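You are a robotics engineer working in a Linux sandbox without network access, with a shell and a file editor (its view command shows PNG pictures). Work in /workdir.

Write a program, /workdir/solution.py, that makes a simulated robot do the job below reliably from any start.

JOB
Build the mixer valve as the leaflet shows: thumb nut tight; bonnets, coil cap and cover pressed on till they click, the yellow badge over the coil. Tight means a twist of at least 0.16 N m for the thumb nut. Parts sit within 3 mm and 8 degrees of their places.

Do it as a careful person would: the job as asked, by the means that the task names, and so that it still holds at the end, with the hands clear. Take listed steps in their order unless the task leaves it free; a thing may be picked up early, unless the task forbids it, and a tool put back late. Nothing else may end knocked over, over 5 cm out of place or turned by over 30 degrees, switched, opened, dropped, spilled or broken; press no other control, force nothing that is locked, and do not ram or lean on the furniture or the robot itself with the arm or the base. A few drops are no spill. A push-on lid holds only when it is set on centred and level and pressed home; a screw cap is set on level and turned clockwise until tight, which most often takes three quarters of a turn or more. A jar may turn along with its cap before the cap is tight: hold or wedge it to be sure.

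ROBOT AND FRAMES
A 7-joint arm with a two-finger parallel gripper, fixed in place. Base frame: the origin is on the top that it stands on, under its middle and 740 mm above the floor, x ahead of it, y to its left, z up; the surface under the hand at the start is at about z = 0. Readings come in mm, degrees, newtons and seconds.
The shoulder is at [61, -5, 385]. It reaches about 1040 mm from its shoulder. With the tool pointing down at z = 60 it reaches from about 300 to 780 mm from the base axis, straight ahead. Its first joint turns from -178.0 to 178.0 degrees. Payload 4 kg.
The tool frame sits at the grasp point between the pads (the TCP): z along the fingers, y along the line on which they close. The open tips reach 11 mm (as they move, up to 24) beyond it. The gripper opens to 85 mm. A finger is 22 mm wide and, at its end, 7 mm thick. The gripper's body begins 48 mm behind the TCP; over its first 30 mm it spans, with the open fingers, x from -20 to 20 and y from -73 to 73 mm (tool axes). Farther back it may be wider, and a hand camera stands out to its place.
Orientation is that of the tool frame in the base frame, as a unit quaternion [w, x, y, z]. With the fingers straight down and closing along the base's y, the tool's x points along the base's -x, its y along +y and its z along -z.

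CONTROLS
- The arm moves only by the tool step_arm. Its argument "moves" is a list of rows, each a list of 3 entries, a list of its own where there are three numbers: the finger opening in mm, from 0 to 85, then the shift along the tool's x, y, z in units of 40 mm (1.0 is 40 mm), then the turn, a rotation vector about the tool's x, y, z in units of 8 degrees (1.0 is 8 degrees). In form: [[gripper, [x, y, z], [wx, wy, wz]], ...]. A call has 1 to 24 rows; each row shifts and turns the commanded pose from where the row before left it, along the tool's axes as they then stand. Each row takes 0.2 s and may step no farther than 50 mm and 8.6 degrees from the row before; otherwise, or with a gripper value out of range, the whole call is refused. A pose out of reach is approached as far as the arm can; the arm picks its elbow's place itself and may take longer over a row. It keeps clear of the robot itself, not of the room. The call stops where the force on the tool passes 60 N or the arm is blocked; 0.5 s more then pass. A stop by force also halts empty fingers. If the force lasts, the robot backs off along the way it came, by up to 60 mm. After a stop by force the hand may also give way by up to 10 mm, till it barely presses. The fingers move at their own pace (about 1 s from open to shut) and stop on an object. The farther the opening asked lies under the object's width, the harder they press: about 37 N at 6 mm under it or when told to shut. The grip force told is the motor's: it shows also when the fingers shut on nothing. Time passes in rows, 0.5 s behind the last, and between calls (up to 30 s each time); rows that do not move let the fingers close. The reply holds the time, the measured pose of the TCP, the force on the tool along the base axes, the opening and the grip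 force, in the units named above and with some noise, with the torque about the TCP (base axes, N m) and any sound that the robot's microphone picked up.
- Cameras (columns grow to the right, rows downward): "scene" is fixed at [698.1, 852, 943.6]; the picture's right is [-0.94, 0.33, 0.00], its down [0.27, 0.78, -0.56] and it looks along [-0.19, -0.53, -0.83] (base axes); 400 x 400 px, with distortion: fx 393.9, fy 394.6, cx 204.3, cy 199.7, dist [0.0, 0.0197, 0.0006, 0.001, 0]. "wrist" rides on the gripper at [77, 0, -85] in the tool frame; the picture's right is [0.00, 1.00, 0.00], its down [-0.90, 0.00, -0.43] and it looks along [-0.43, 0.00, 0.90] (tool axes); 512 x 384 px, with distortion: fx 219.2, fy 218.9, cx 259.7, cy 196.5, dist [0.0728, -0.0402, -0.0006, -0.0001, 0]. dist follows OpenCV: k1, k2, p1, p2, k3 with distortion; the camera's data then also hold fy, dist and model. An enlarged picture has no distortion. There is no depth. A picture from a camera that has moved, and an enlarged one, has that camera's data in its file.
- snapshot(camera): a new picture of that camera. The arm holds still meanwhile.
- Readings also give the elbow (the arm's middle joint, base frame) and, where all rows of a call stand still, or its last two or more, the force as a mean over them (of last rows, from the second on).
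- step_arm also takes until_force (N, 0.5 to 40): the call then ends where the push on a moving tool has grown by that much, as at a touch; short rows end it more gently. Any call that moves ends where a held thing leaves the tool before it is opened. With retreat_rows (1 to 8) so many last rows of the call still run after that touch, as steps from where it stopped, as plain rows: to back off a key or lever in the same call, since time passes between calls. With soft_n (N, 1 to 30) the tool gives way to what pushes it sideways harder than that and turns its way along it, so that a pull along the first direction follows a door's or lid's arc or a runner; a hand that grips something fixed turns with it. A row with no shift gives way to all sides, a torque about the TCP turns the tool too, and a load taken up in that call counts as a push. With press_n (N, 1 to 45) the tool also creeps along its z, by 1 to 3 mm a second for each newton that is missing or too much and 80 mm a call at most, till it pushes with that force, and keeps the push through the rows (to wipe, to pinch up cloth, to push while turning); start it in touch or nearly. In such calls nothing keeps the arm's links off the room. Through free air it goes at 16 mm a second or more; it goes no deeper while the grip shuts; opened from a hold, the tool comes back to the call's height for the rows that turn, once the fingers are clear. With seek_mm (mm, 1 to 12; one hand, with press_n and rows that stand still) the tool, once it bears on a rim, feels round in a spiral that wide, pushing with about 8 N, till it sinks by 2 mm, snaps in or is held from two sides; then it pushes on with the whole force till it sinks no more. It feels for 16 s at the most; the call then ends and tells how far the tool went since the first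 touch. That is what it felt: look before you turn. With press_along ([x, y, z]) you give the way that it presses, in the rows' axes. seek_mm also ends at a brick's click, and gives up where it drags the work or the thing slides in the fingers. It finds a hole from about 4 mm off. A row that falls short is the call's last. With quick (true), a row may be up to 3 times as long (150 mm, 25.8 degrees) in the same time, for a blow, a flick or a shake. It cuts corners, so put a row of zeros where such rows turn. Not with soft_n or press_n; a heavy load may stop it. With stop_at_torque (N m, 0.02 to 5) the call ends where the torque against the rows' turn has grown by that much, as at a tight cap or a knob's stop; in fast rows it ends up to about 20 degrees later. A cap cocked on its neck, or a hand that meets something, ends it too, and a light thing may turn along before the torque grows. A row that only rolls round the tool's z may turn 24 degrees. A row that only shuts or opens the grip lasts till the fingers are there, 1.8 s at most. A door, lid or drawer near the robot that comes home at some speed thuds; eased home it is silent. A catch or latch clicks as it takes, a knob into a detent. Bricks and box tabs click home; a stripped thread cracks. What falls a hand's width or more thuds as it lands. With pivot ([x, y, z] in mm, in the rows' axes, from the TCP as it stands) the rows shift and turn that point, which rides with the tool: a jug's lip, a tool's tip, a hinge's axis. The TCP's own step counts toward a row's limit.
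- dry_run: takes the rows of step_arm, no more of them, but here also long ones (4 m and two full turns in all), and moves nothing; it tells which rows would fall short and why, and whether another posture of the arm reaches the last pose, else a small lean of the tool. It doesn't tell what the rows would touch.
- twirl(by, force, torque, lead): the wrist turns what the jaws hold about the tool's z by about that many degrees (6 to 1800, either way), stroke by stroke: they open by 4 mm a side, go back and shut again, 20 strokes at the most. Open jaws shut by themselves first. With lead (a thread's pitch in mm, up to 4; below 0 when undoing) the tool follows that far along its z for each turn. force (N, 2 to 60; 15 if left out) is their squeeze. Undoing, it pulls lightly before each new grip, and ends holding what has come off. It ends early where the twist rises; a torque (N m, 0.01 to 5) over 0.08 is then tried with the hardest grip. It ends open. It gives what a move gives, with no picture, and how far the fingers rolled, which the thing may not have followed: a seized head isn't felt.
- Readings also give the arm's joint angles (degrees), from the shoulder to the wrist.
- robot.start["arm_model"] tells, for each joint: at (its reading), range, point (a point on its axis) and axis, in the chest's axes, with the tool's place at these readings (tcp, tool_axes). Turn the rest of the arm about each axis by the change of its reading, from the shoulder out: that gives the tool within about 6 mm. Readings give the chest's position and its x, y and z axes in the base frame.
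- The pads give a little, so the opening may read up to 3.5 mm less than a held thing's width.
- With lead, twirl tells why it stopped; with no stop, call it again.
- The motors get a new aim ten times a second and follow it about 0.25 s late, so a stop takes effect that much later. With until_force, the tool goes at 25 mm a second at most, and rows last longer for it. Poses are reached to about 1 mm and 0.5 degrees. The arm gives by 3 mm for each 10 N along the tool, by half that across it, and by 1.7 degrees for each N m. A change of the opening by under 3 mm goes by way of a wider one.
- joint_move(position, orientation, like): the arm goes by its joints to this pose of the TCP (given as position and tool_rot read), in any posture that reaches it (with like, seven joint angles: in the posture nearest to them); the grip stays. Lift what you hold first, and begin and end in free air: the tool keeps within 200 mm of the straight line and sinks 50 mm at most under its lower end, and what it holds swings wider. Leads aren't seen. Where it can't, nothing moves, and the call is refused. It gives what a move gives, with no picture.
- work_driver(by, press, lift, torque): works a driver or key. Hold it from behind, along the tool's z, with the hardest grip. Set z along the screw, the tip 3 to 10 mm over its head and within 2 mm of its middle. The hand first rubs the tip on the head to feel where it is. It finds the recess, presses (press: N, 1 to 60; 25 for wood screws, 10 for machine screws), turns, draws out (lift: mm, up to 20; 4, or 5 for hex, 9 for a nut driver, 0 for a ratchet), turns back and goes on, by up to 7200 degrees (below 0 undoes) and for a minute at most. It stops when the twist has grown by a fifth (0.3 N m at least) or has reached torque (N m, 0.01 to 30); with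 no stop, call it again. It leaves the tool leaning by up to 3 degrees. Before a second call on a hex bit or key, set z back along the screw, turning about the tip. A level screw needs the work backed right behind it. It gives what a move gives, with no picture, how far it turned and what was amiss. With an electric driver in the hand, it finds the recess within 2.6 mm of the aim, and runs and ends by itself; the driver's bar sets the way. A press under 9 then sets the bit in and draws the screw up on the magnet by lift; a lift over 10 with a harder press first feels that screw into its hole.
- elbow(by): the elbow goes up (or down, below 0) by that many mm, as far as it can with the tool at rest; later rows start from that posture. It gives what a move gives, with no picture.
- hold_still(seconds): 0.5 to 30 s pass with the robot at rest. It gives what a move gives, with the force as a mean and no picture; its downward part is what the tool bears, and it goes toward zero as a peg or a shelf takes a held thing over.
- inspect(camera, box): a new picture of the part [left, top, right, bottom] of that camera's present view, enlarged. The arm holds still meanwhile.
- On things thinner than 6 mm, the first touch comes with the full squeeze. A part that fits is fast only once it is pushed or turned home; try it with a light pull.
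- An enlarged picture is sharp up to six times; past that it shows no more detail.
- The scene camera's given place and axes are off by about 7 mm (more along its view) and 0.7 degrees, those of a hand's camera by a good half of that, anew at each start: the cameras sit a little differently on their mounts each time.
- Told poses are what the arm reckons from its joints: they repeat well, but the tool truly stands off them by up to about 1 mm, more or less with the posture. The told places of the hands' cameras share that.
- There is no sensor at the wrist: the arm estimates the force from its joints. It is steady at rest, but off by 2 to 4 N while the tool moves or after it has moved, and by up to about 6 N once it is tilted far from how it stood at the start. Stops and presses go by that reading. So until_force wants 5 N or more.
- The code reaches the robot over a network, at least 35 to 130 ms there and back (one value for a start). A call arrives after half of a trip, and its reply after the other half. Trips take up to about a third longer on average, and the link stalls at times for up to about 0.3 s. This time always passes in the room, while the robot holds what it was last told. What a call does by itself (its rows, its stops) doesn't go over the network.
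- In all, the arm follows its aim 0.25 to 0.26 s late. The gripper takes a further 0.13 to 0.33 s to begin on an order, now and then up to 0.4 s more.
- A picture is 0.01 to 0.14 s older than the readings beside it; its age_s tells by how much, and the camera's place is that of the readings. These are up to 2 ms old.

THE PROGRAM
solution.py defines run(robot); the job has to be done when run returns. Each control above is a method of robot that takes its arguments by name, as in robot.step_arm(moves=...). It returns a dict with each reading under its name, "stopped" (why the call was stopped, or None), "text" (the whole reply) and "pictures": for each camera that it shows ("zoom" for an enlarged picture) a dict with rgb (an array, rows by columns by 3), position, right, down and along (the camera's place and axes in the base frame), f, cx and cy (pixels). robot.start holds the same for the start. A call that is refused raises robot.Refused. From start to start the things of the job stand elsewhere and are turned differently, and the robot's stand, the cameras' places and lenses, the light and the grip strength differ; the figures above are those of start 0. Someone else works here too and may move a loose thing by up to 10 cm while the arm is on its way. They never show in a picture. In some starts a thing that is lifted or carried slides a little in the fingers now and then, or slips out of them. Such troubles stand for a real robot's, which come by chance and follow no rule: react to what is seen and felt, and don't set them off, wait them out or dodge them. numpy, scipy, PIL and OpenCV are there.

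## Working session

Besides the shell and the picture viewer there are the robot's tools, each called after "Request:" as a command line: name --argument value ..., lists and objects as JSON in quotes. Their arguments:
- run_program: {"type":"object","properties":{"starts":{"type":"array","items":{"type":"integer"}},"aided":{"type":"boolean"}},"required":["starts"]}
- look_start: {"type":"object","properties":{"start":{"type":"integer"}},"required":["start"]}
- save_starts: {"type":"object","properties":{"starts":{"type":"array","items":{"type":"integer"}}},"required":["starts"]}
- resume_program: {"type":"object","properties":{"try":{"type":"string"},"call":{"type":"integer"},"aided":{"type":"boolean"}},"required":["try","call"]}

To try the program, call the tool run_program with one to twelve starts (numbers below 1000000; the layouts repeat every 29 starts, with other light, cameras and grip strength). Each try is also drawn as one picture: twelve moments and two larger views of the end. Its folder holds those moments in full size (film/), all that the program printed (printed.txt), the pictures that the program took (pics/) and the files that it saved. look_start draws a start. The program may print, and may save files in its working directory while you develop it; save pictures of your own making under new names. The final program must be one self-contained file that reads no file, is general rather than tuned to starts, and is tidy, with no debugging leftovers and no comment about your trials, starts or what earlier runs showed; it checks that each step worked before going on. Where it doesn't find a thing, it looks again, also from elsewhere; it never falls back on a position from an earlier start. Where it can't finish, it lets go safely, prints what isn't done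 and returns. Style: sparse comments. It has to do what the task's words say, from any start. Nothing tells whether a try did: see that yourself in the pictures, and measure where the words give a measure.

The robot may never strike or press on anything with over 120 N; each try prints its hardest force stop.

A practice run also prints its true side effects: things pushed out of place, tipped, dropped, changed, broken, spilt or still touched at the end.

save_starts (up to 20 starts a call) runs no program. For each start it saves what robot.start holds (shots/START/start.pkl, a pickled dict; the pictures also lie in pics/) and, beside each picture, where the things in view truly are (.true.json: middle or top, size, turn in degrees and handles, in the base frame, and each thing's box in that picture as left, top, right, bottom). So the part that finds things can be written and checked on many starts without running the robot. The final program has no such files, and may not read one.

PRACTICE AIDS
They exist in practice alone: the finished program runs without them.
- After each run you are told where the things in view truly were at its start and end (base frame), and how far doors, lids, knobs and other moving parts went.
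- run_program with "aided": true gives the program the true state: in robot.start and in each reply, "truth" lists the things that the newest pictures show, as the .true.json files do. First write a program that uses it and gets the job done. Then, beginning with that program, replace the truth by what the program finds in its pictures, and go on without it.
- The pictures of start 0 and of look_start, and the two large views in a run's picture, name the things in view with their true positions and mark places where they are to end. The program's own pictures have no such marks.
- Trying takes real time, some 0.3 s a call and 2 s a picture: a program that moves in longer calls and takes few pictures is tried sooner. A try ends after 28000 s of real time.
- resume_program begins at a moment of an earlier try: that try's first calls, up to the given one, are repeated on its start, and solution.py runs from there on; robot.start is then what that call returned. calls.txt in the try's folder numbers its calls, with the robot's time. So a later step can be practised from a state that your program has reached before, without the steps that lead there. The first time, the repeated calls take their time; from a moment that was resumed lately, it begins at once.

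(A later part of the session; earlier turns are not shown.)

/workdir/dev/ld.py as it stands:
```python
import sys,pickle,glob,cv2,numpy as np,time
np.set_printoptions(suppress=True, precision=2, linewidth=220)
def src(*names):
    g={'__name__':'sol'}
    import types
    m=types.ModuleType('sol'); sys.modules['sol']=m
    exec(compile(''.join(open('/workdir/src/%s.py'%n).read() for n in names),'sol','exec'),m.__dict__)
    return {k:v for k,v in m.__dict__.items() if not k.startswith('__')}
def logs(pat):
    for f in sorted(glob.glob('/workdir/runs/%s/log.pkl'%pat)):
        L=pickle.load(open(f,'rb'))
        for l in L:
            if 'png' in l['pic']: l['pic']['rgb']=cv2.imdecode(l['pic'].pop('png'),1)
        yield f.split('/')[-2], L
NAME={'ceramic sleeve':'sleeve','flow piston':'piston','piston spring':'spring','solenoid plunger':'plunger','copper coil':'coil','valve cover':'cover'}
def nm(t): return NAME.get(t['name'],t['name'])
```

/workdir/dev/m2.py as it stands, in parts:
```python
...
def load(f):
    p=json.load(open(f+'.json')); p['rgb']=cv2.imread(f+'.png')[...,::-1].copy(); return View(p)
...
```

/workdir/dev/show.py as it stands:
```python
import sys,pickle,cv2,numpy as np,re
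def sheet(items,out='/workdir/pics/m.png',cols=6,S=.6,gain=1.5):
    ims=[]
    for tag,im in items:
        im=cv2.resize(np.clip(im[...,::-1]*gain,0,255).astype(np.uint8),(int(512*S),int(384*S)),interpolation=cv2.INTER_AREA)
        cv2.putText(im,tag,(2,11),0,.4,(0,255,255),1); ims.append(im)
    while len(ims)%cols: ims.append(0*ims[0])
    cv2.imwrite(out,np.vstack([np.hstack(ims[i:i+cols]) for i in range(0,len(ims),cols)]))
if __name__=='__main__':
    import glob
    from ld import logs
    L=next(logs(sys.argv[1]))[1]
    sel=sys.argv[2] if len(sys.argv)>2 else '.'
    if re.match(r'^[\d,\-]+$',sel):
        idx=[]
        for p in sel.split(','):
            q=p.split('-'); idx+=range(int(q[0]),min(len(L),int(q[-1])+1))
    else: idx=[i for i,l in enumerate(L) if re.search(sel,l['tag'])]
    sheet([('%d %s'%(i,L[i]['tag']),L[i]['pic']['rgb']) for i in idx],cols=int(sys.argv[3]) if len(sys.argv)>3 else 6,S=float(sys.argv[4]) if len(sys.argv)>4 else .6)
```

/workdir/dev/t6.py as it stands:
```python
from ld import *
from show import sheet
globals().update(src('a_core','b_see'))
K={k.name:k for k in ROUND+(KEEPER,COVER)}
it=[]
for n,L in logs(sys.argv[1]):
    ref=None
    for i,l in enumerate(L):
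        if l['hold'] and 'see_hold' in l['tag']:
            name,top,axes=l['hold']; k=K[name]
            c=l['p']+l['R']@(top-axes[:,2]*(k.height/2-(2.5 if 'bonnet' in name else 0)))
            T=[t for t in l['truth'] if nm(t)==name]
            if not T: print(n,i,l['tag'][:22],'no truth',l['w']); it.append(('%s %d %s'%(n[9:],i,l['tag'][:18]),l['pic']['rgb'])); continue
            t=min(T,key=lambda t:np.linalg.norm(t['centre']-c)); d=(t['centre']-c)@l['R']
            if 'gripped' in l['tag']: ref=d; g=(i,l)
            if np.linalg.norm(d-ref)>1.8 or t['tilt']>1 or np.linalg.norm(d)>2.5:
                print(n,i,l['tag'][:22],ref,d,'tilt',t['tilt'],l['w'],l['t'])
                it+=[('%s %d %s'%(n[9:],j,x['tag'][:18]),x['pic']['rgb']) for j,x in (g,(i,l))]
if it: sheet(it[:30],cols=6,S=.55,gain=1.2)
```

```bash
cd /workdir; cat > dev/odd.sh <<'E'
#!/bin/bash
for d in /workdir/runs/$1; do echo == $(basename $d); grep -B1 'SEEK\|NOT \|MISSED\|NO SNAP\|cannot\|set down\|Trouble:\|SLID\|RETRY' $d/out.txt | grep -v '^--' | cut -c1-170; done
E
chmod +x dev/odd.sh; dev/odd.sh '014*'; grep step_arm runs/014_start8/spy.txt | cut -c1-520 | sed 's/contact_force.*gripper_force//' ; grep -h -A1 'heard\|left the' runs/014_start13/spy.txt runs/014_start18/spy.txt | grep -v snap | sed 's/joint angles.*joints allow//' | cut -c1-400 | tail -8; grep -h 'press\|twirl' runs/014_start{4,19}/out.txt; cd dev;  python t6.py '014*'
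```

```text
== 014_start12
   down False 74.1 73.7 [1.4, -0.3, 3.3] 18.4 
NOT THERE AT TOP sleeve
piston [367.91 112.67  22.  ] [0. 0.] 0 0 cost 0.0
NOT THERE AT HOVER
== 014_start13
    raise Trouble(stopped)
<run_path>.Trouble: stopped in row 13: the held thing left the tool; the commanded pose is now the measured one
== 014_start14
== 014_start15
piston [432.76  81.52  22.  ] [0. 0.] 0 0 cost 0.0
NOT THERE AT HOVER
== 014_start18
   down True 103.5 95.2 [0.7, -1.2, 1.0] 28.8 
   SEEK 94.5 [ 0.86 -0.87] stopped in row 2: it sank and bears again, or is held from two sides; 
    raise Trouble('lost ' + kind.name + arm.heard)
<run_path>.Trouble: lost thumb nut
== 014_start19
sleeve [466.07  94.7   31.  ] [0. 0.] 0 0 cost 0.0
NOT THERE AT HOVER
cover [863.45 432.9   81.  ] [37. 50.] -20 -12 cost 23.1
MISSED 60.4
cover [866.16 434.11  81.  ] [28. 50.] 0 -12 cost 21.7
   set down [688.81 410.26  81.  ] 33.1216575539696 3.161206822756439
== 014_start4
cover [867.14 424.34  81.  ] [26. 50.] 0 -22 cost 23.3
MISSED 62.7
== 014_start8
    raise Trouble(stopped)
<run_path>.Trouble: out of reach
1 step_arm {'moves': 2} time: 1.0 | position: [443.3, 5.0, 350.2] | : 0.1 | joint angles: [125.7, -46.8, 83.0, 103.3, 46.5, 85.9, 129.8] | elbow: [246.1, -239.0, 676.7] | joints allow a turn about the tool's z of: [350.0, -60.0]
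2 step_arm {'moves': 14} time: 4.3 | position: [443.3, 5.1, 350.1] | : 0.0 | joint angles: [127.9, -26.1, 109.0, 103.2, 26.2, 69.8, 49.5] | elbow: [181.0, -132.9, 765.0] | joints allow a turn about the tool's z of: [250.0, -170.0]
3 step_arm {'moves': 8} time: 6.8 | position: [475.3, 233.5, 343.7] | : 0.0 | joint angles: [167.8, -18.1, 131.3, 107.8, 22.0, 41.7, -17.4] | elbow: [187.1, -11.1, 786.0] | joints allow a turn about the tool's z of: [160.0, -240.0]
6 step_arm {'moves': 5} time: 8.5 | position: [450.2, 214.0, 355.2] | : 0.0 | joint angles: [169.0, -30.0, 122.1, 91.3, 26.3, 73.4, -6.3] | elbow: [265.1, -24.1, 752.1] | joints allow a turn about the tool's z of: [170.0, -220.0]
8 step_arm {'moves': 12} time: 11.6 | position: [570.7, 226.6, 215.2] | : 0.0 | joint angles: [171.5, -59.9, 114.3, 79.3, 54.5, 75.0, 65.8] | elbow: [419.0, -39.0, 601.1] | joints allow a turn about the tool's z of: [240.0, -120.0]
10 step_arm {'moves': 12} time: 15.6 | position: [508.9, 272.5, 188.1] | : 0.0 | joint angles: [174.8, -39.8, 141.0, 120.3, 100.8, 12.0, -74.0] | elbow: [327.0, -6.9, 710.1] | joints allow a turn about the tool's z of: [110.0, -250.0]
12 step_arm {'moves': 5} time: 18.3 | position: [500.5, 179.2, 215.4] | : 0.0 | joint angles: [166.0, -47.3, 122.6, 98.0, 45.4, 60.9, -13.9] | elbow: [360.1, -58.9, 674.0] | joints allow a turn about the tool's z of: [170.0, -210.0]
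14 step_arm {'moves': 6} time: 20.3 | position: [389.9, 289.1, 215.9] | : 0.1 | joint angles: [175.3, -65.3, 92.5, 105.4, 66.4, 81.3, -53.4] | elbow: [439.0, -19.1, 567.1] | out of reach, approached as far as the arm can: row 5 (row 5: joint 1 at its end (1 is at the shoulder); short by 4.0 mm and 0.0 degrees) | joints allow a turn about the tool's z of: [120.0, -230.0]
195 step_arm {'moves': 2} time: 221.3 | position: [538.9, 164.5, 129.0] | contact_force: [0.9, 1.1, -0.3] | mean force: [1.39, 0.78, 0.29] | width: 43.0 | gripper_force: 0.0 |  a turn about the tool's z of: [250.0, -200.0]
--
214 step_arm {'moves': 18} time: 241.8 | position: [471.3, 145.7, 199.9] | contact_force: [-0.1, 0.8, 0.0] | width: 0.0 | gripper_force: 32.2 |  a turn about the tool's z of: [250.0, -220.0] | heard: thud | stopped in row 13: the held thing left the tool; the commanded pose is now the measured one
--
198 step_arm {'moves': 2} time: 222.8 | position: [454.9, -14.2, 127.9] | contact_force: [-0.6, -1.3, -1.2] | mean force: [-0.16, -1.07, -1.03] | width: 43.6 | gripper_force: 0.2 |  a turn about the tool's z of: [230.0, -230.0]
--
223 step_arm {'moves': 2} time: 253.7 | position: [506.6, -14.0, 128.9] | contact_force: [2.1, -0.5, 0.5] | mean force: [1.73, -0.32, 0.05] | width: 42.8 | gripper_force: 0.0 |  a turn about the tool's z of: [230.0, -220.0]
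   press 94.2 [-5.4, -3.3, 18.2] heard: snap
   press 93.9 [-7.0, -3.8, 17.8] heard: snap
   twirl 3 125.7 ['fingers rolled: 2.0', 'strokes: 2', 'stopped: the twist at the wrist rose to the torque asked for']
   press 101.9 [-7.6, -5.0, 17.0] heard: snap
   press 68.3 [-6.6, -4.3, 17.1] heard: snap
   press 95.4 [-5.5, -4.0, 17.4] heard: snap
   press 94.7 [-5.7, -6.4, 18.0] heard: snap
   twirl 2 134.3 ['fingers rolled: 40.0', 'strokes: 1', 'stopped: the grip shut on nothing']
   press 103.5 [-7.1, -4.8, 16.8] heard: snap
   press 67.4 [-6.7, -7.2, 16.2] heard: snap
014_start18 75 thumb nut lifted see_h [-0.76  0.81 -0.5 ] [-10.52 -37.35  39.75] tilt 180 0.0 295.2
014_start19 81 keeper strip gripped s [ 1.4  -0.01 -2.46] [ 1.4  -0.01 -2.46] tilt 0 26.0 292.1
014_start19 83 keeper strip over see_ [ 1.4  -0.01 -2.46] [ 1.63 -0.55 -2.03] tilt 0 26.0 298.0
014_start19 114 cover gripped see_hold [ 1.13 -0.63  3.04] [ 1.13 -0.63  3.04] tilt 0 60.0 570.1
014_start19 115 cover lifted see_hold< [ 1.13 -0.63  3.04] [ 0.1  -0.71  3.35] tilt 0 60.0 571.4
014_start4 80 plunger gripped see_ho [0.85 0.65 0.  ] [0.85 0.65 0.  ] tilt 2 12.0 493.6
014_start4 81 plunger lifted see_hol [0.85 0.65 0.  ] [ 0.43  0.73 -0.4 ] tilt 2 12.0 494.9
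014_start4 94 coil cap over see_hold [ 0.86  0.72 -0.22] [ 0.9   0.61 -0.03] tilt 4 24.9 550.0
014_start4 103 cover over see_hold<pl [1.2  1.54 0.66] [-1.16  0.92  2.12] tilt 2 57.9 602.8
```

```bash
cd /workdir && python - <<'E'
import pickle
for s in range(29):
    r=pickle.load(open(f'shots/{s}/start.pkl','rb')); print(s,[int(v) for v in r['joint angles']],[int(v) for v in r['position']],end=' | ' if s%2==0 else '\n')
print([j['range'] for j in r['arm_model']['joints']] if 'joints' in r['arm_model'] else r['arm_model'])
E
for s in 19 4; do grep -B2 -A1 twirl runs/014_start$s/spy.txt | sed 's/elbow.*joints allow//;s/gripper_force.*joint angles//' | cut -c1-420; done; grep -h 'step_arm' runs/014_start{12,14}/spy.txt | awk 'NR%60==0' | grep -o 'position: [^|]*\|joint angles[^|]*' | paste - -; cd dev; python - <<'E'
from ld import *
from show import sheet
it=[]
for n,L in logs('014_start18'): it+=[('%d %s'%(i,L[i]['tag']),L[i]['pic']['rgb']) for i in (73,74,75,78,79)]
for n,L in logs('014_start19'): it+=[('%d %s'%(i,l['tag']),l['pic']['rgb']) for i,l in enumerate(L) if 'nut' in l['tag']][-4:]
for n,L in logs('014_start13'): it+=[('%d %s'%(i,l['tag']),l['pic']['rgb']) for i,l in enumerate(L)][-2:]
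it.append(('film',cv2.imread(sorted(glob.glob('../runs/014_start13/film/*'))[-1])[...,::-1]))
sheet(it,cols=4,S=.8,gain=1.1)
E
```

```text
0 [10, 30, 48, 81, -22, 78, -141] [520, -156, 369] | 1 [-13, 22, -49, 101, 18, 64, 138] [416, 151, 335]
2 [-24, 22, -54, 106, 20, 61, 142] [413, 104, 321] | 3 [6, 32, 42, 87, -22, 68, -139] [517, -166, 313]
4 [59, 28, -5, 82, 3, 69, 114] [280, 438, 333] | 5 [-30, 25, -64, 90, 22, 78, 144] [450, 89, 399]
6 [17, 28, -22, 79, 10, 73, 139] [479, 254, 357] | 7 [55, 18, -6, 101, 2, 60, 116] [257, 353, 317]
8 [125, -44, 80, 98, 43, 90, 132] [443, 5, 385] | 9 [67, 32, 4, 80, -2, 67, 117] [278, 467, 311]
10 [70, 18, -6, 101, 2, 59, 102] [162, 389, 317] | 11 [-56, 28, 4, 82, -2, 69, -118] [309, -427, 337]
12 [-45, 26, -66, 92, 24, 77, 156] [459, -6, 389] | 13 [26, 26, -15, 90, 7, 63, 136] [430, 276, 312]
14 [-10, 36, -49, 86, 28, 70, 137] [514, 152, 317] | 15 [-37, 25, -64, 92, 23, 76, 150] [457, 42, 384]
16 [72, 24, 8, 79, -3, 76, 115] [244, 442, 384] | 17 [8, 33, 45, 83, -24, 72, -141] [531, -154, 326]
18 [-2, 24, -41, 91, 17, 70, 137] [447, 190, 355] | 19 [5, 14, 31, 91, -7, 76, -152] [440, -130, 406]
20 [-4, 35, -40, 87, 24, 66, 139] [511, 167, 299] | 21 [31, 28, -10, 80, 5, 71, 137] [448, 307, 347]
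22 [-14, 34, -52, 91, 29, 67, 136] [493, 140, 308] | 23 [20, 34, 52, 87, -28, 71, -144] [536, -87, 314]
24 [44, 22, -5, 93, 2, 64, 129] [351, 331, 330] | 25 [4, 30, 40, 85, -20, 71, -141] [515, -172, 334]
26 [-5, 30, 32, 86, -17, 68, -139] [500, -211, 316] | 27 [-123, -40, -77, 98, -39, 91, -131] [418, 7, 393]
28 [67, 18, -4, 87, 1, 73, 107] [201, 412, 383] | {'at': [67.75, 18.84, -4.42, 87.89, 1.5, 73.31, 107.54], 'range': [[-175.0, 175.0], [-126.0, 126.0], [-175.0, 175.0], [2.0, 145.0], [-175.0, 175.0], [-117.0, 117.0], [-175.0, 175.0]], 'point': [[60.0, 0.0, -128.3], [65.0, -2.0, 0.0], [96.6, 58.4, 199.1], [116.3, 123.3, 398.4], [170.7, 315.5, 338.8], [201.3, 412.3, 308.4], [201.2, 412.4, 140.9]], 'axis': [[0.0, 0.0, 1.0], [-0.9255, 0.3787, 0.0], [-0.1223, -0.2989, -0.9464], [-0.9504, 0.31, 0.0249], [-0.2903, -0.9129, 0.2869], [-0.953, 0.303, -0.0002], [-0.0002, -0.0001, 1.0]], 'slides': [False, False, False, False, False, False, False], 'tcp': [201.2, 412.4, -1.1], 'tool_axes': [[-1.0, 0.0017, -0.0002], [0.0017, 1.0, 0.0001], [0.0002, 0.0001, -1.0]]}
291 inspect {'camera': 'wrist', 'box': [196, 187, 321, 281]} 4.12 times; it has an f, cx and cy of its own
292 step_arm {'moves': 5, 'until_force': 6} time: 322.8 | position: [558.8, 183.8, 160.3] | contact_force: [-1.2, -1.0, -0.1] | width: 25.3 | : [4.4, 49.0, -27.6, 86.0, 26.4, 51.8, 4.5] |  a turn about the tool's z of: [240.0, -200.0] | stopped in row 5: the force on the tool changed by as much as was asked; the commanded pose now lies on the row's line, as far along as the tool got
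293 twirl {'by': 720, 'force': 15, 'torque': 0.24, 'lead': 1.0} time: 372.9 | position: [559.0, 183.4, 160.3] | contact_force: [0.5, -1.1, -3.6] | mean force: [0.36, -0.76, -3.19] | width: 38.0 | : [38.6, 48.0, 32.2, 88.3, -30.5, 52.3, -131.5] | elbow: [310.0, 191.2, 663.9] | fingers rolled: 720.0 | strokes: 5
294 twirl {'by': 720, 'force': 15, 'torque': 0.24, 'lead': 1.0} time: 432.5 | position: [558.3, 183.9, 161.3] | contact_force: [-0.2, -0.1, -0.8] | mean force: [-0.18, -0.2, -0.84] | width: 38.0 | : [40.6, 48.3, 35.2, 89.0, -32.8, 52.4, -130.1] | elbow: [305.2, 200.9, 662.0] | fingers rolled: 720.0 | strokes: 5
295 twirl {'by': 720, 'force': 15, 'torque': 0.24, 'lead': 1.0} time: 451.8 | position: [559.0, 183.1, 163.7] | contact_force: [-2.1, -0.8, -0.4] | mean force: [-0.34, -1.39, 2.34] | width: 0.0 | : [19.2, 44.6, -1.4, 87.6, 1.4, 47.1, -16.7] | elbow: [341.1, 92.0, 683.9] | fingers rolled: 40.0 | strokes: 1 | stopped: the grip shut on nothing
296 step_arm {'moves': 2} time: 453.5 | position: [559.2, 183.0, 163.6] | contact_force: [-2.2, -1.3, 0.9] | mean force: [-1.76, -1.01, 0.37] | width: 40.1 | : [19.2, 44.6, -1.4, 87.6, 1.4, 47.1, -16.7] |  a turn about the tool's z of: [200.0, -230.0]
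265 inspect {'camera': 'wrist', 'box': [197, 182, 315, 270]} 4.36 times; it has an f, cx and cy of its own
266 step_arm {'moves': 5, 'until_force': 6} time: 289.6 | position: [557.4, 183.5, 159.9] | contact_force: [-0.5, -1.8, 1.8] | width: 25.5 | : [29.2, 45.4, 15.2, 88.1, -14.4, 48.2, 36.4] |  a turn about the tool's z of: [250.0, -190.0]
267 twirl {'by': 720, 'force': 15, 'torque': 0.24, 'lead': 1.0} time: 339.4 | position: [557.5, 184.2, 159.1] | contact_force: [0.1, 0.2, 0.3] | mean force: [0.03, 0.12, 0.19] | width: 38.4 | : [43.7, 50.1, 40.8, 89.2, -37.6, 54.3, -126.4] | elbow: [300.0, 219.9, 651.0] | fingers rolled: 720.0 | strokes: 5
268 twirl {'by': 720, 'force': 15, 'torque': 0.24, 'lead': 1.0} time: 399.8 | position: [557.4, 184.0, 157.9] | contact_force: [-2.1, -0.6, 1.6] | mean force: [-1.99, -0.7, 1.42] | width: 38.4 | : [42.8, 49.5, 38.2, 89.2, -34.6, 52.9, -129.0] | elbow: [300.9, 214.0, 655.0] | fingers rolled: 720.0 | strokes: 5
269 twirl {'by': 720, 'force': 15, 'torque': 0.24, 'lead': 1.0} time: 459.9 | position: [557.4, 184.6, 156.6] | contact_force: [-0.7, -1.2, 2.5] | mean force: [-1.14, -1.12, 2.2] | width: 38.4 | : [43.2, 49.3, 37.8, 89.8, -33.9, 51.5, -129.6] | elbow: [299.0, 215.0, 656.0] | fingers rolled: 720.0 | strokes: 5
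270 twirl {'by': 720, 'force': 15, 'torque': 0.24, 'lead': 1.0} time: 472.4 | position: [557.6, 184.6, 156.7] | contact_force: [-0.4, -0.8, 1.8] | mean force: [-0.29, -0.93, 1.64] | width: 38.4 | : [44.6, 50.4, 40.8, 89.3, -36.4, 53.3, -140.0] | elbow: [297.1, 225.0, 650.0] | fingers rolled: 2.0 | strokes: 2 | stopped: the twist at the wrist rose to the torque asked for
271 step_arm {'moves': 2} time: 473.8 | position: [557.6, 184.5, 156.6] | contact_force: [-0.5, -0.4, 1.7] | mean force: [-0.61, -0.61, 1.68] | width: 40.5 | : [44.6, 50.4, 40.8, 89.3, -36.4, 53.3, -140.0] |  a turn about the tool's z of: [50.0, -360.0]
position: [317.2, 170.2, 38.7] 	joint angles: [34.1, 48.7, 1.0, 132.6, 26.7, -1.4, -26.5] 
position: [733.4, 281.9, 68.6] 	joint angles: [11.3, 76.0, -31.2, 42.5, 29.2, 58.2, 20.1] 
position: [814.9, 402.7, 321.7] 	joint angles: [25.4, 56.3, -7.6, 45.1, 9.4, 39.0, -4.3] 
position: [577.8, 203.5, 119.6] 	joint angles: [14.9, 52.3, -11.9, 82.1, 13.4, 46.8, 13.6] 
position: [540.0, 165.6, 130.0] 	joint angles: [9.7, 47.4, -15.2, 92.7, 16.9, 42.4, 12.4] 
position: [608.3, 232.4, 177.0] 	joint angles: [17.4, 46.1, -5.8, 82.7, 0.1, 42.3, 24.3] 
```

View /workdir/pics/m.png

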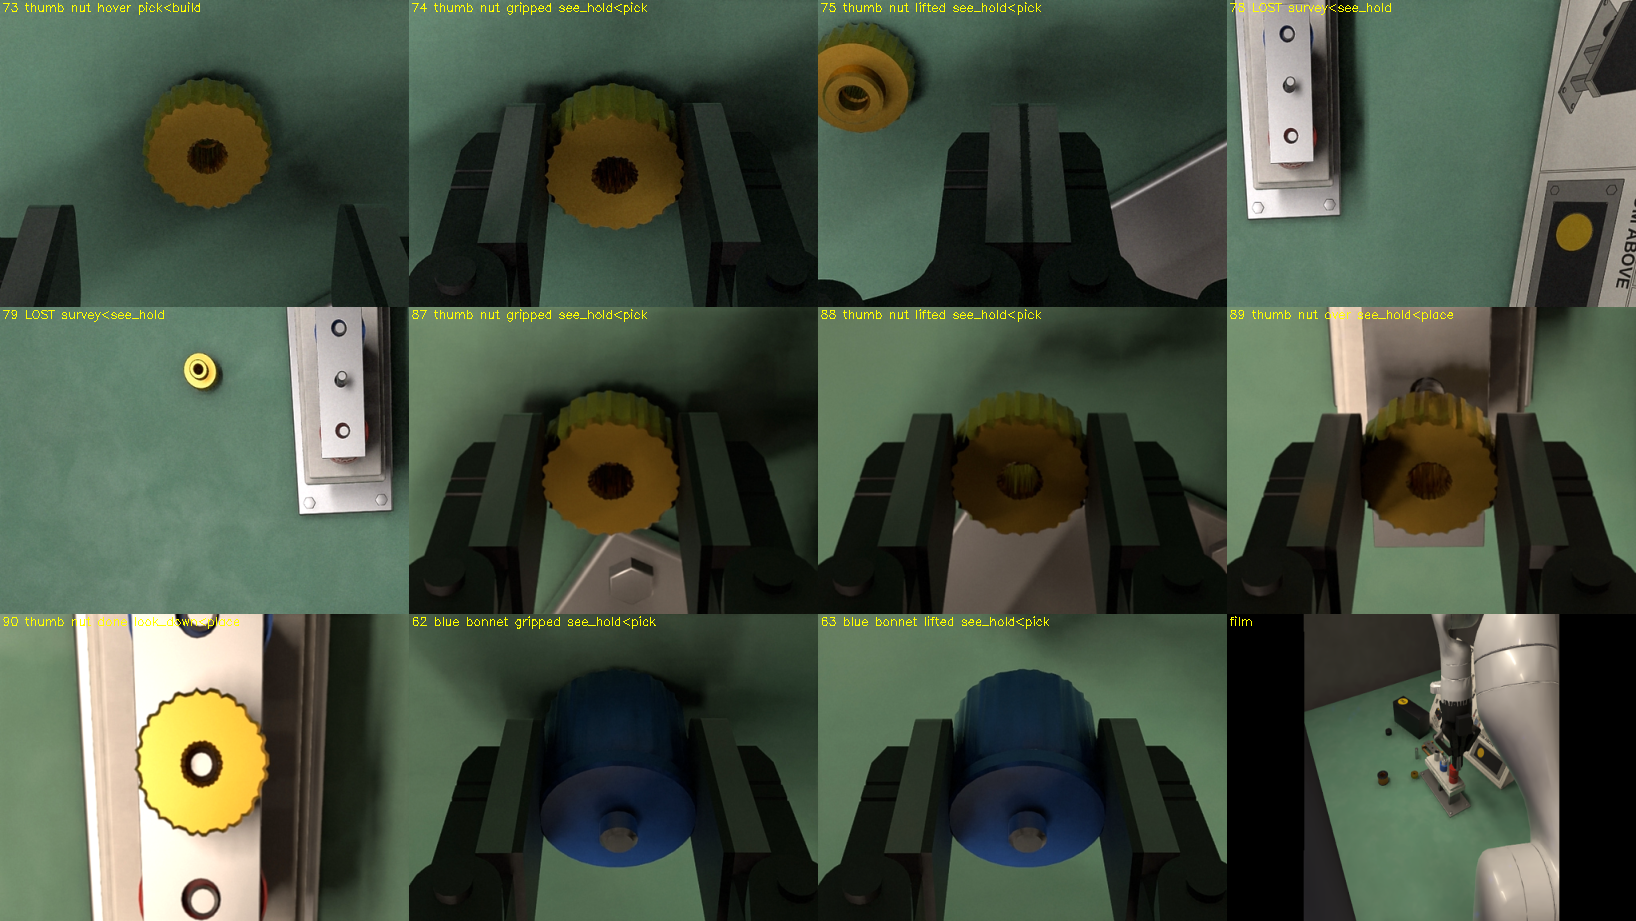

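```bash
cd /workdir; ls; wc -l src/*.py dev/*.py; cat mk; cat src/a_core.py
```

```text
dev
mk
pics
runs
shots
solution.py
src
start0
  321 src/a_core.py
  252 src/b_see.py
  421 src/c_job.py
   57 src/job0.py
   50 dev/base.py
   38 dev/dbg.py
   21 dev/e1.py
   47 dev/e2.py
   67 dev/e3.py
   59 dev/e4.py
   60 dev/e5.py
   11 dev/e6.py
   18 dev/e7.py
   84 dev/fit0.py
   15 dev/lay.py
   16 dev/ld.py
  111 dev/lib.py
   26 dev/m2.py
   10 dev/mont.py
   30 dev/reach.py
   19 dev/show.py
   11 dev/stats.py
   28 dev/t1.py
   12 dev/t2.py
   23 dev/t3.py
   20 dev/t4.py
   13 dev/t5.py
   19 dev/t6.py
   24 dev/t7.py
   11 dev/zz.py
 1894 total
#!/bin/bash
cd /workdir; cat src/a_core.py src/b_see.py src/c_job.py "$@" > solution.py && python -c "import ast;ast.parse(open('solution.py').read())"
"""Builds the mixer valve. Lengths are in mm, angles in degrees, places in the base frame."""
from collections import Counter
from dataclasses import dataclass
from itertools import product

import cv2
import numpy as np
from scipy import ndimage
from scipy.optimize import least_squares
from scipy.spatial.transform import Rotation

UP = np.array([0.0, 0.0, 1.0])
FLAT = np.array([1.0, 1.0, 0.0])
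SHOULDER = np.array([60.0, 0.0, 385.0])
WRIST_TO_TCP = 309.4
CAMERA = np.array([77.0, 0.0, -85.0])
CAMERA_AXES = np.array([[0, 1, 0], [-0.9021, 0, -0.4315], [-0.4315, 0, 0.9021]]).T

# The valve body, along its axis from the blue seat, and its heights.
BLUE, RED, POST, TUBE, MIDDLE = 0.0, -54.0, -27.0, 45.0, -1.8
DECK, SEAT_TOP, TUBE_TOP, POST_TOP = 75.3, 93.4, 102.7, 135.0


class Trouble(Exception):
    """A step went wrong."""


def unit(angle):
    return np.array([np.cos(np.radians(angle)), np.sin(np.radians(angle)), 0.0])


def heading(v):
    return np.degrees(np.arctan2(v[1], v[0]))


def wrap(angle, period=360):
    return (angle + period / 2) % period - period / 2


def apart(a, b):
    return np.hypot(a[0] - b[0], a[1] - b[1])


def turn(vector):
    return Rotation.from_rotvec(vector, degrees=True).as_matrix()


def turn_between(a, b):
    return Rotation.from_matrix(a.T @ b).as_rotvec(degrees=True)


def down(yaw, lean=0.0):
    """Tool axes: the camera on the side of yaw, the fingers leaning that way by lean."""
    return np.array([unit(yaw), unit(yaw - 90), -UP]).T @ turn([0, lean, 0])


def tip(opening):
    """How far the fingertips reach beyond the TCP."""
    return np.sqrt(57.15 ** 2 - (opening / 2 - 5) ** 2) - 32.1


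def in_reach(p, axes):
    return 262 < np.linalg.norm(p - WRIST_TO_TCP * axes[:, 2] - SHOULDER) < 722


class Arm:
    """Moves the tool to poses and keeps track of the commanded one (aim, aim_axes)."""

    def __init__(self, robot):
        self.robot = robot
        self.opening = 85.0
        self.heard = ""
        self.read(robot.start)
        self.adopt()

    def read(self, reply):
        w, x, y, z = reply["tool_rot"]
        self.reply = reply
        self.p = np.array(reply["position"], float)
        self.axes = Rotation.from_quat([x, y, z, w]).as_matrix()
        self.width = reply["width"]
        return self.listen(reply)

    def listen(self, reply):
        self.heard += " ".join(line for line in reply["text"].splitlines() if line.startswith("heard"))
        return reply

    def adopt(self, share=1.0):
        if share == 1.0:
            self.aim, self.aim_axes = self.p.copy(), self.axes.copy()
        else:
            self.aim = self.aim + share * (self.p - self.aim)
            self.aim_axes = self.aim_axes @ turn(share * turn_between(self.aim_axes, self.axes))

    def still(self, count):
        return [[float(self.opening), [0, 0, 0], [0, 0, 0]]] * count

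    def rows(self, poses, step, swing=8):
        rows, p, axes = [], self.aim, self.aim_axes
        for to, to_axes in poses:
            spin = turn_between(axes, to_axes)
            count = int(max(1, np.ceil(np.linalg.norm(to - p) / step), np.ceil(np.linalg.norm(spin) / swing)))
            rows += [[float(self.opening), ((to - p) @ axes @ turn(spin * k / count) / count / 40).tolist(),
                      (spin / count / 8).tolist()] for k in range(count)]
            p, axes = to, to_axes
        return rows

    def can_follow(self, poses):
        return "fall short" not in self.robot.dry_run(moves=self.rows(poses, 1000, 180))["text"]

    def send(self, rows, **options):
        for k in range(0, len(rows), 24):
            reply = self.read(self.robot.step_arm(moves=rows[k:k + 24], **options))
            if reply["stopped"]:
                return reply["stopped"]
            if "out of reach" in reply["text"]:
                return "out of reach"
        return None

    def follow(self, poses, step=40):
        """Straight moves through free air."""
        stopped = self.send(self.rows(poses, step) + self.still(1))
        if stopped:
            self.adopt()
            raise Trouble(stopped)
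        self.aim, self.aim_axes = poses[-1]
        self.adopt(0.5)

    def move(self, p, axes=None, step=40):
        self.follow([(p, self.aim_axes if axes is None else axes)], step)

    def feel(self, p, force=6, step=2.5):
        """A straight move that ends at a touch; tells whether it touched."""
        start = self.aim
        stopped = self.send(self.rows([(p, self.aim_axes)], step), until_force=force)
        if not stopped:
            self.aim = p
        elif "row's line" in stopped:
            way = (p - start) / np.linalg.norm(p - start)
            self.aim = start + way * ((self.p - start) @ way)
        else:
            self.adopt()
            raise Trouble(stopped)
        return bool(stopped)

    def press(self, force, rows=2, **options):
        self.send(self.still(rows), press_n=force, press_along=(-self.aim_axes[2]).tolist(), **options)
        self.adopt()

    def grip(self, opening):
        self.opening = min(opening, 85.0)
        self.send(self.still(2))

    def unwind(self):
        for _ in range(2):
            roll = self.reply["joint angles"][6]
            if abs(roll) > 70:
                self.move(self.aim, self.aim_axes @ turn([0, 0, 0.8 * roll]))


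class View:
    """An enlarged picture of the hand camera; mount is that camera's own shift and turn."""

    def __init__(self, picture, mount):
        self.rgb = picture["rgb"]
        self.soft = cv2.GaussianBlur(self.rgb.astype(np.float32), (0, 0), 1.2)
        u, _, v = np.linalg.svd(np.array([picture["right"], picture["down"], picture["along"]]).T)
        self.told = np.array(picture["position"], float), u @ v
        self.f, self.centre = picture["f"], np.array([picture["cx"], picture["cy"]])
        self.remount(mount)

    def remount(self, mount):
        position, axes = self.told
        self.eye, self.axes = position + axes @ mount[:3], axes @ turn(mount[3:])

    def pixels(self, points):
        d = (points - self.eye) @ self.axes
        return d[..., :2] / np.maximum(d[..., 2:], 1) * self.f + self.centre

    def on_level(self, pixels, z):
        flat = (np.asarray(pixels, float) - self.centre) / self.f
        ray = np.concatenate([flat, np.ones_like(flat[..., :1])], -1) @ self.axes.T
        return self.eye + ray * (z - self.eye[2]) / ray[..., 2:]

    def inside(self, pixels, margin=3):
        return np.all((pixels > margin) & (pixels < np.array(self.rgb.shape[1::-1]) - 1 - margin), -1)

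    def sample(self, pixels, image=None):
        grid = pixels.reshape(-1, pixels.shape[-2], 2).astype(np.float32)
        out = cv2.remap(self.soft if image is None else image, grid[..., 0], grid[..., 1], cv2.INTER_LINEAR,
                        borderMode=cv2.BORDER_REPLICATE)
        return out.reshape(pixels.shape[:-1] + out.shape[2:])

    def colour(self, points):
        return np.median(self.sample(self.pixels(points)), 0)

    def edges(self, curves, reach):
        """The strongest edge within reach pixels across each point of the curves."""
        curves = [self.pixels(c) for c in curves]
        at = np.vstack(curves)
        normal = np.vstack([np.gradient(c, axis=0) for c in curves])[:, ::-1] * [1, -1]
        normal /= np.linalg.norm(normal, axis=1, keepdims=True) + 1e-9
        t = np.arange(-reach - 1, reach + 1.01, 0.5)
        profile = self.sample(at[:, None] + t[:, None] * normal[:, None])
        level = profile.mean((1, 2))[:, None]
        slope = np.linalg.norm(profile[:, 2:] - profile[:, :-2], axis=-1) / (0.05 * level + 2.5)
        t = t[1:-1]
        k = np.clip(np.argmax(slope * np.exp(-0.5 * (t / reach) ** 2), 1), 1, len(t) - 2)
        a, b, c = (slope[np.arange(len(k)), k + j] for j in (-1, 0, 1))
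        offset = t[k] + 0.5 * np.clip(0.5 * (a - c) / np.minimum(a - 2 * b + c, -1e-6), -1, 1)
        weight = np.clip(b - 0.3, 0, 1) * ((b >= a) & (b >= c) & self.inside(at))
        return at + offset[:, None] * normal, normal, weight


def ring(centre, radius, start=0, end=351, count=40):
    angle = np.radians(np.linspace(start, end, count))
    return centre + radius * np.stack([np.cos(angle), np.sin(angle), 0 * angle], -1)


def outline(foot, radius, height, eye):
    """The arcs that bound an upright cylinder as seen from eye."""
    facing = heading(eye - foot)
    half = np.degrees(np.arccos(min(1, radius / max(apart(eye, foot), 1e-6))))
    arcs = [ring(foot + height * UP, radius, facing + half, facing + 360 - half, 24)]
    return arcs + [ring(foot, radius, facing - 0.9 * half - 1, facing + 0.9 * half + 1, 20)]


def fit(view, model, guess, spread, reaches):
    """Fits model(values), a list of curves, to edges within reach; also tells the share that lies on one."""
    guess, spread = np.array(guess, float), np.array(spread, float)
    values = guess
    scale = view.f / ((np.vstack(model(guess)).mean(0) - view.eye) @ view.axes[:, 2])
    for reach in reaches:
        at, normal, weight = view.edges(model(values), max(reach * scale, 2))

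        def misses(v):
            return ((view.pixels(np.vstack(model(v))) - at) * normal).sum(1) / scale

        values = least_squares(lambda v: np.concatenate([misses(v) * weight, 0.3 * (v - guess) / spread]), values,
                               loss="soft_l1" if reach > 1.8 else "cauchy", f_scale=reach / 3.5, max_nfev=8).x
    return values, np.mean(weight * (abs(misses(values)) < max(0.45, 1.3 / scale)))


def tints(rgb):
    """Green against magenta and red against blue, whatever the brightness."""
    r, g, b = np.moveaxis(np.log(np.asarray(rgb, np.float32) + 6), -1, 0)
    return np.stack([g - (r + b) / 2, r - b], -1)


def is_red(rgb):
    return (rgb[..., 0] > 1.9 * rgb[..., 1] + 6) & (rgb[..., 0] > 1.9 * rgb[..., 2] + 6)


def is_blue(rgb):
    return (rgb[..., 2] > 1.6 * rgb[..., 0] + 6) & (rgb[..., 2] > 1.25 * rgb[..., 1] + 3)


def is_yellow(rgb):
    return (rgb[..., 1] > 1.5 * rgb[..., 2] + 4) & (rgb[..., 0] > rgb[..., 1]) & (rgb[..., 0] < 1.6 * rgb[..., 1])


def patches(view, mask, z, close=1.5):
    """The middle, length, breadth and heading of each patch of the mask, taken to lie at height z."""
    size = int(close * view.f / max(view.eye[2] - z, 1)) * 2 + 1
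    mask = cv2.morphologyEx(mask.astype(np.uint8), cv2.MORPH_CLOSE,
                            cv2.getStructuringElement(cv2.MORPH_ELLIPSE, (size, size)))
    out = []
    for contour in cv2.findContours(mask, cv2.RETR_EXTERNAL, cv2.CHAIN_APPROX_NONE)[0]:
        if len(contour) >= 6:
            (x, y), (a, b), angle = cv2.minAreaRect(view.on_level(contour[:, 0], z)[:, :2].astype(np.float32))
            out.append((np.array([x, y, z]), max(a, b), min(a, b), angle + 90 * (b > a)))
    return out


def seat_pairs(view):
    """Guesses of the body (x, y, heading) from a red and a blue patch the right way apart."""
    reds, blues = ([p for p, length, breadth, _ in patches(view, test(view.soft), SEAT_TOP - 8, 4)
                    if breadth > 20 and length < 48] for test in (is_red, is_blue))
    pairs = [(abs(apart(r, b) - abs(RED)), [b[0], b[1], heading(b - r)]) for r in reds for b in blues]
    return [body for miss, body in sorted(pairs) if miss < 8]


def body_in(view):
    """The body's place (x, y, heading, z) as this one view shows it, or None."""
    def model(values):
        blue, red, tube = (values[[0, 1, 3]] + u * unit(values[2]) for u in (BLUE, RED, TUBE))
        curves = [ring(tube + TUBE_TOP * UP, 7.1)]
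        for seat in blue, red:
            curves += outline(seat + DECK * UP, 14.47, SEAT_TOP - DECK, view.eye) + [ring(seat + SEAT_TOP * UP, 9.93)]
        return curves

    for near in seat_pairs(view):
        values, share = fit(view, model, [*near, 0], [30, 30, 20, 10], (4.5, 3, 2, 1.1, 0.7))
        if share > 0.5:
            return values
    return None


def calibrate(views, guess):
    """The body's place (x, y, heading, z) and the camera's mount, from views all round the body."""
    guess = np.concatenate([guess[:3], np.zeros(7)])
    spread = np.array([30, 30, 20, 0.7, 4, 4, 6, 0.4, 0.4, 0.4])

    def marks(values, view):
        return view.pixels(np.array([[*values[:2], values[3] + z] + u * unit(values[2])
                                     for u, z in ((RED, SEAT_TOP), (BLUE, SEAT_TOP), (TUBE, TUBE_TOP))]))

    def misses(values):
        out = [(values - guess) / spread]
        for view, at in seen:
            view.remount(values[4:])
            out.append((marks(values, view) - at).ravel() * (view.eye[2] - SEAT_TOP) / view.f / 0.25)
        return np.concatenate(out)

    seen = [(view, marks(single, view)) for view, single in zip(views, map(body_in, views)) if single is not None]
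    if len(seen) < len(views) - 2:
        raise Trouble("the valve body does not show clearly")
    values = least_squares(misses, guess, loss="soft_l1").x
    if np.median(abs(misses(values))) > 2:
        raise Trouble("the views of the valve body disagree")
    return values
```

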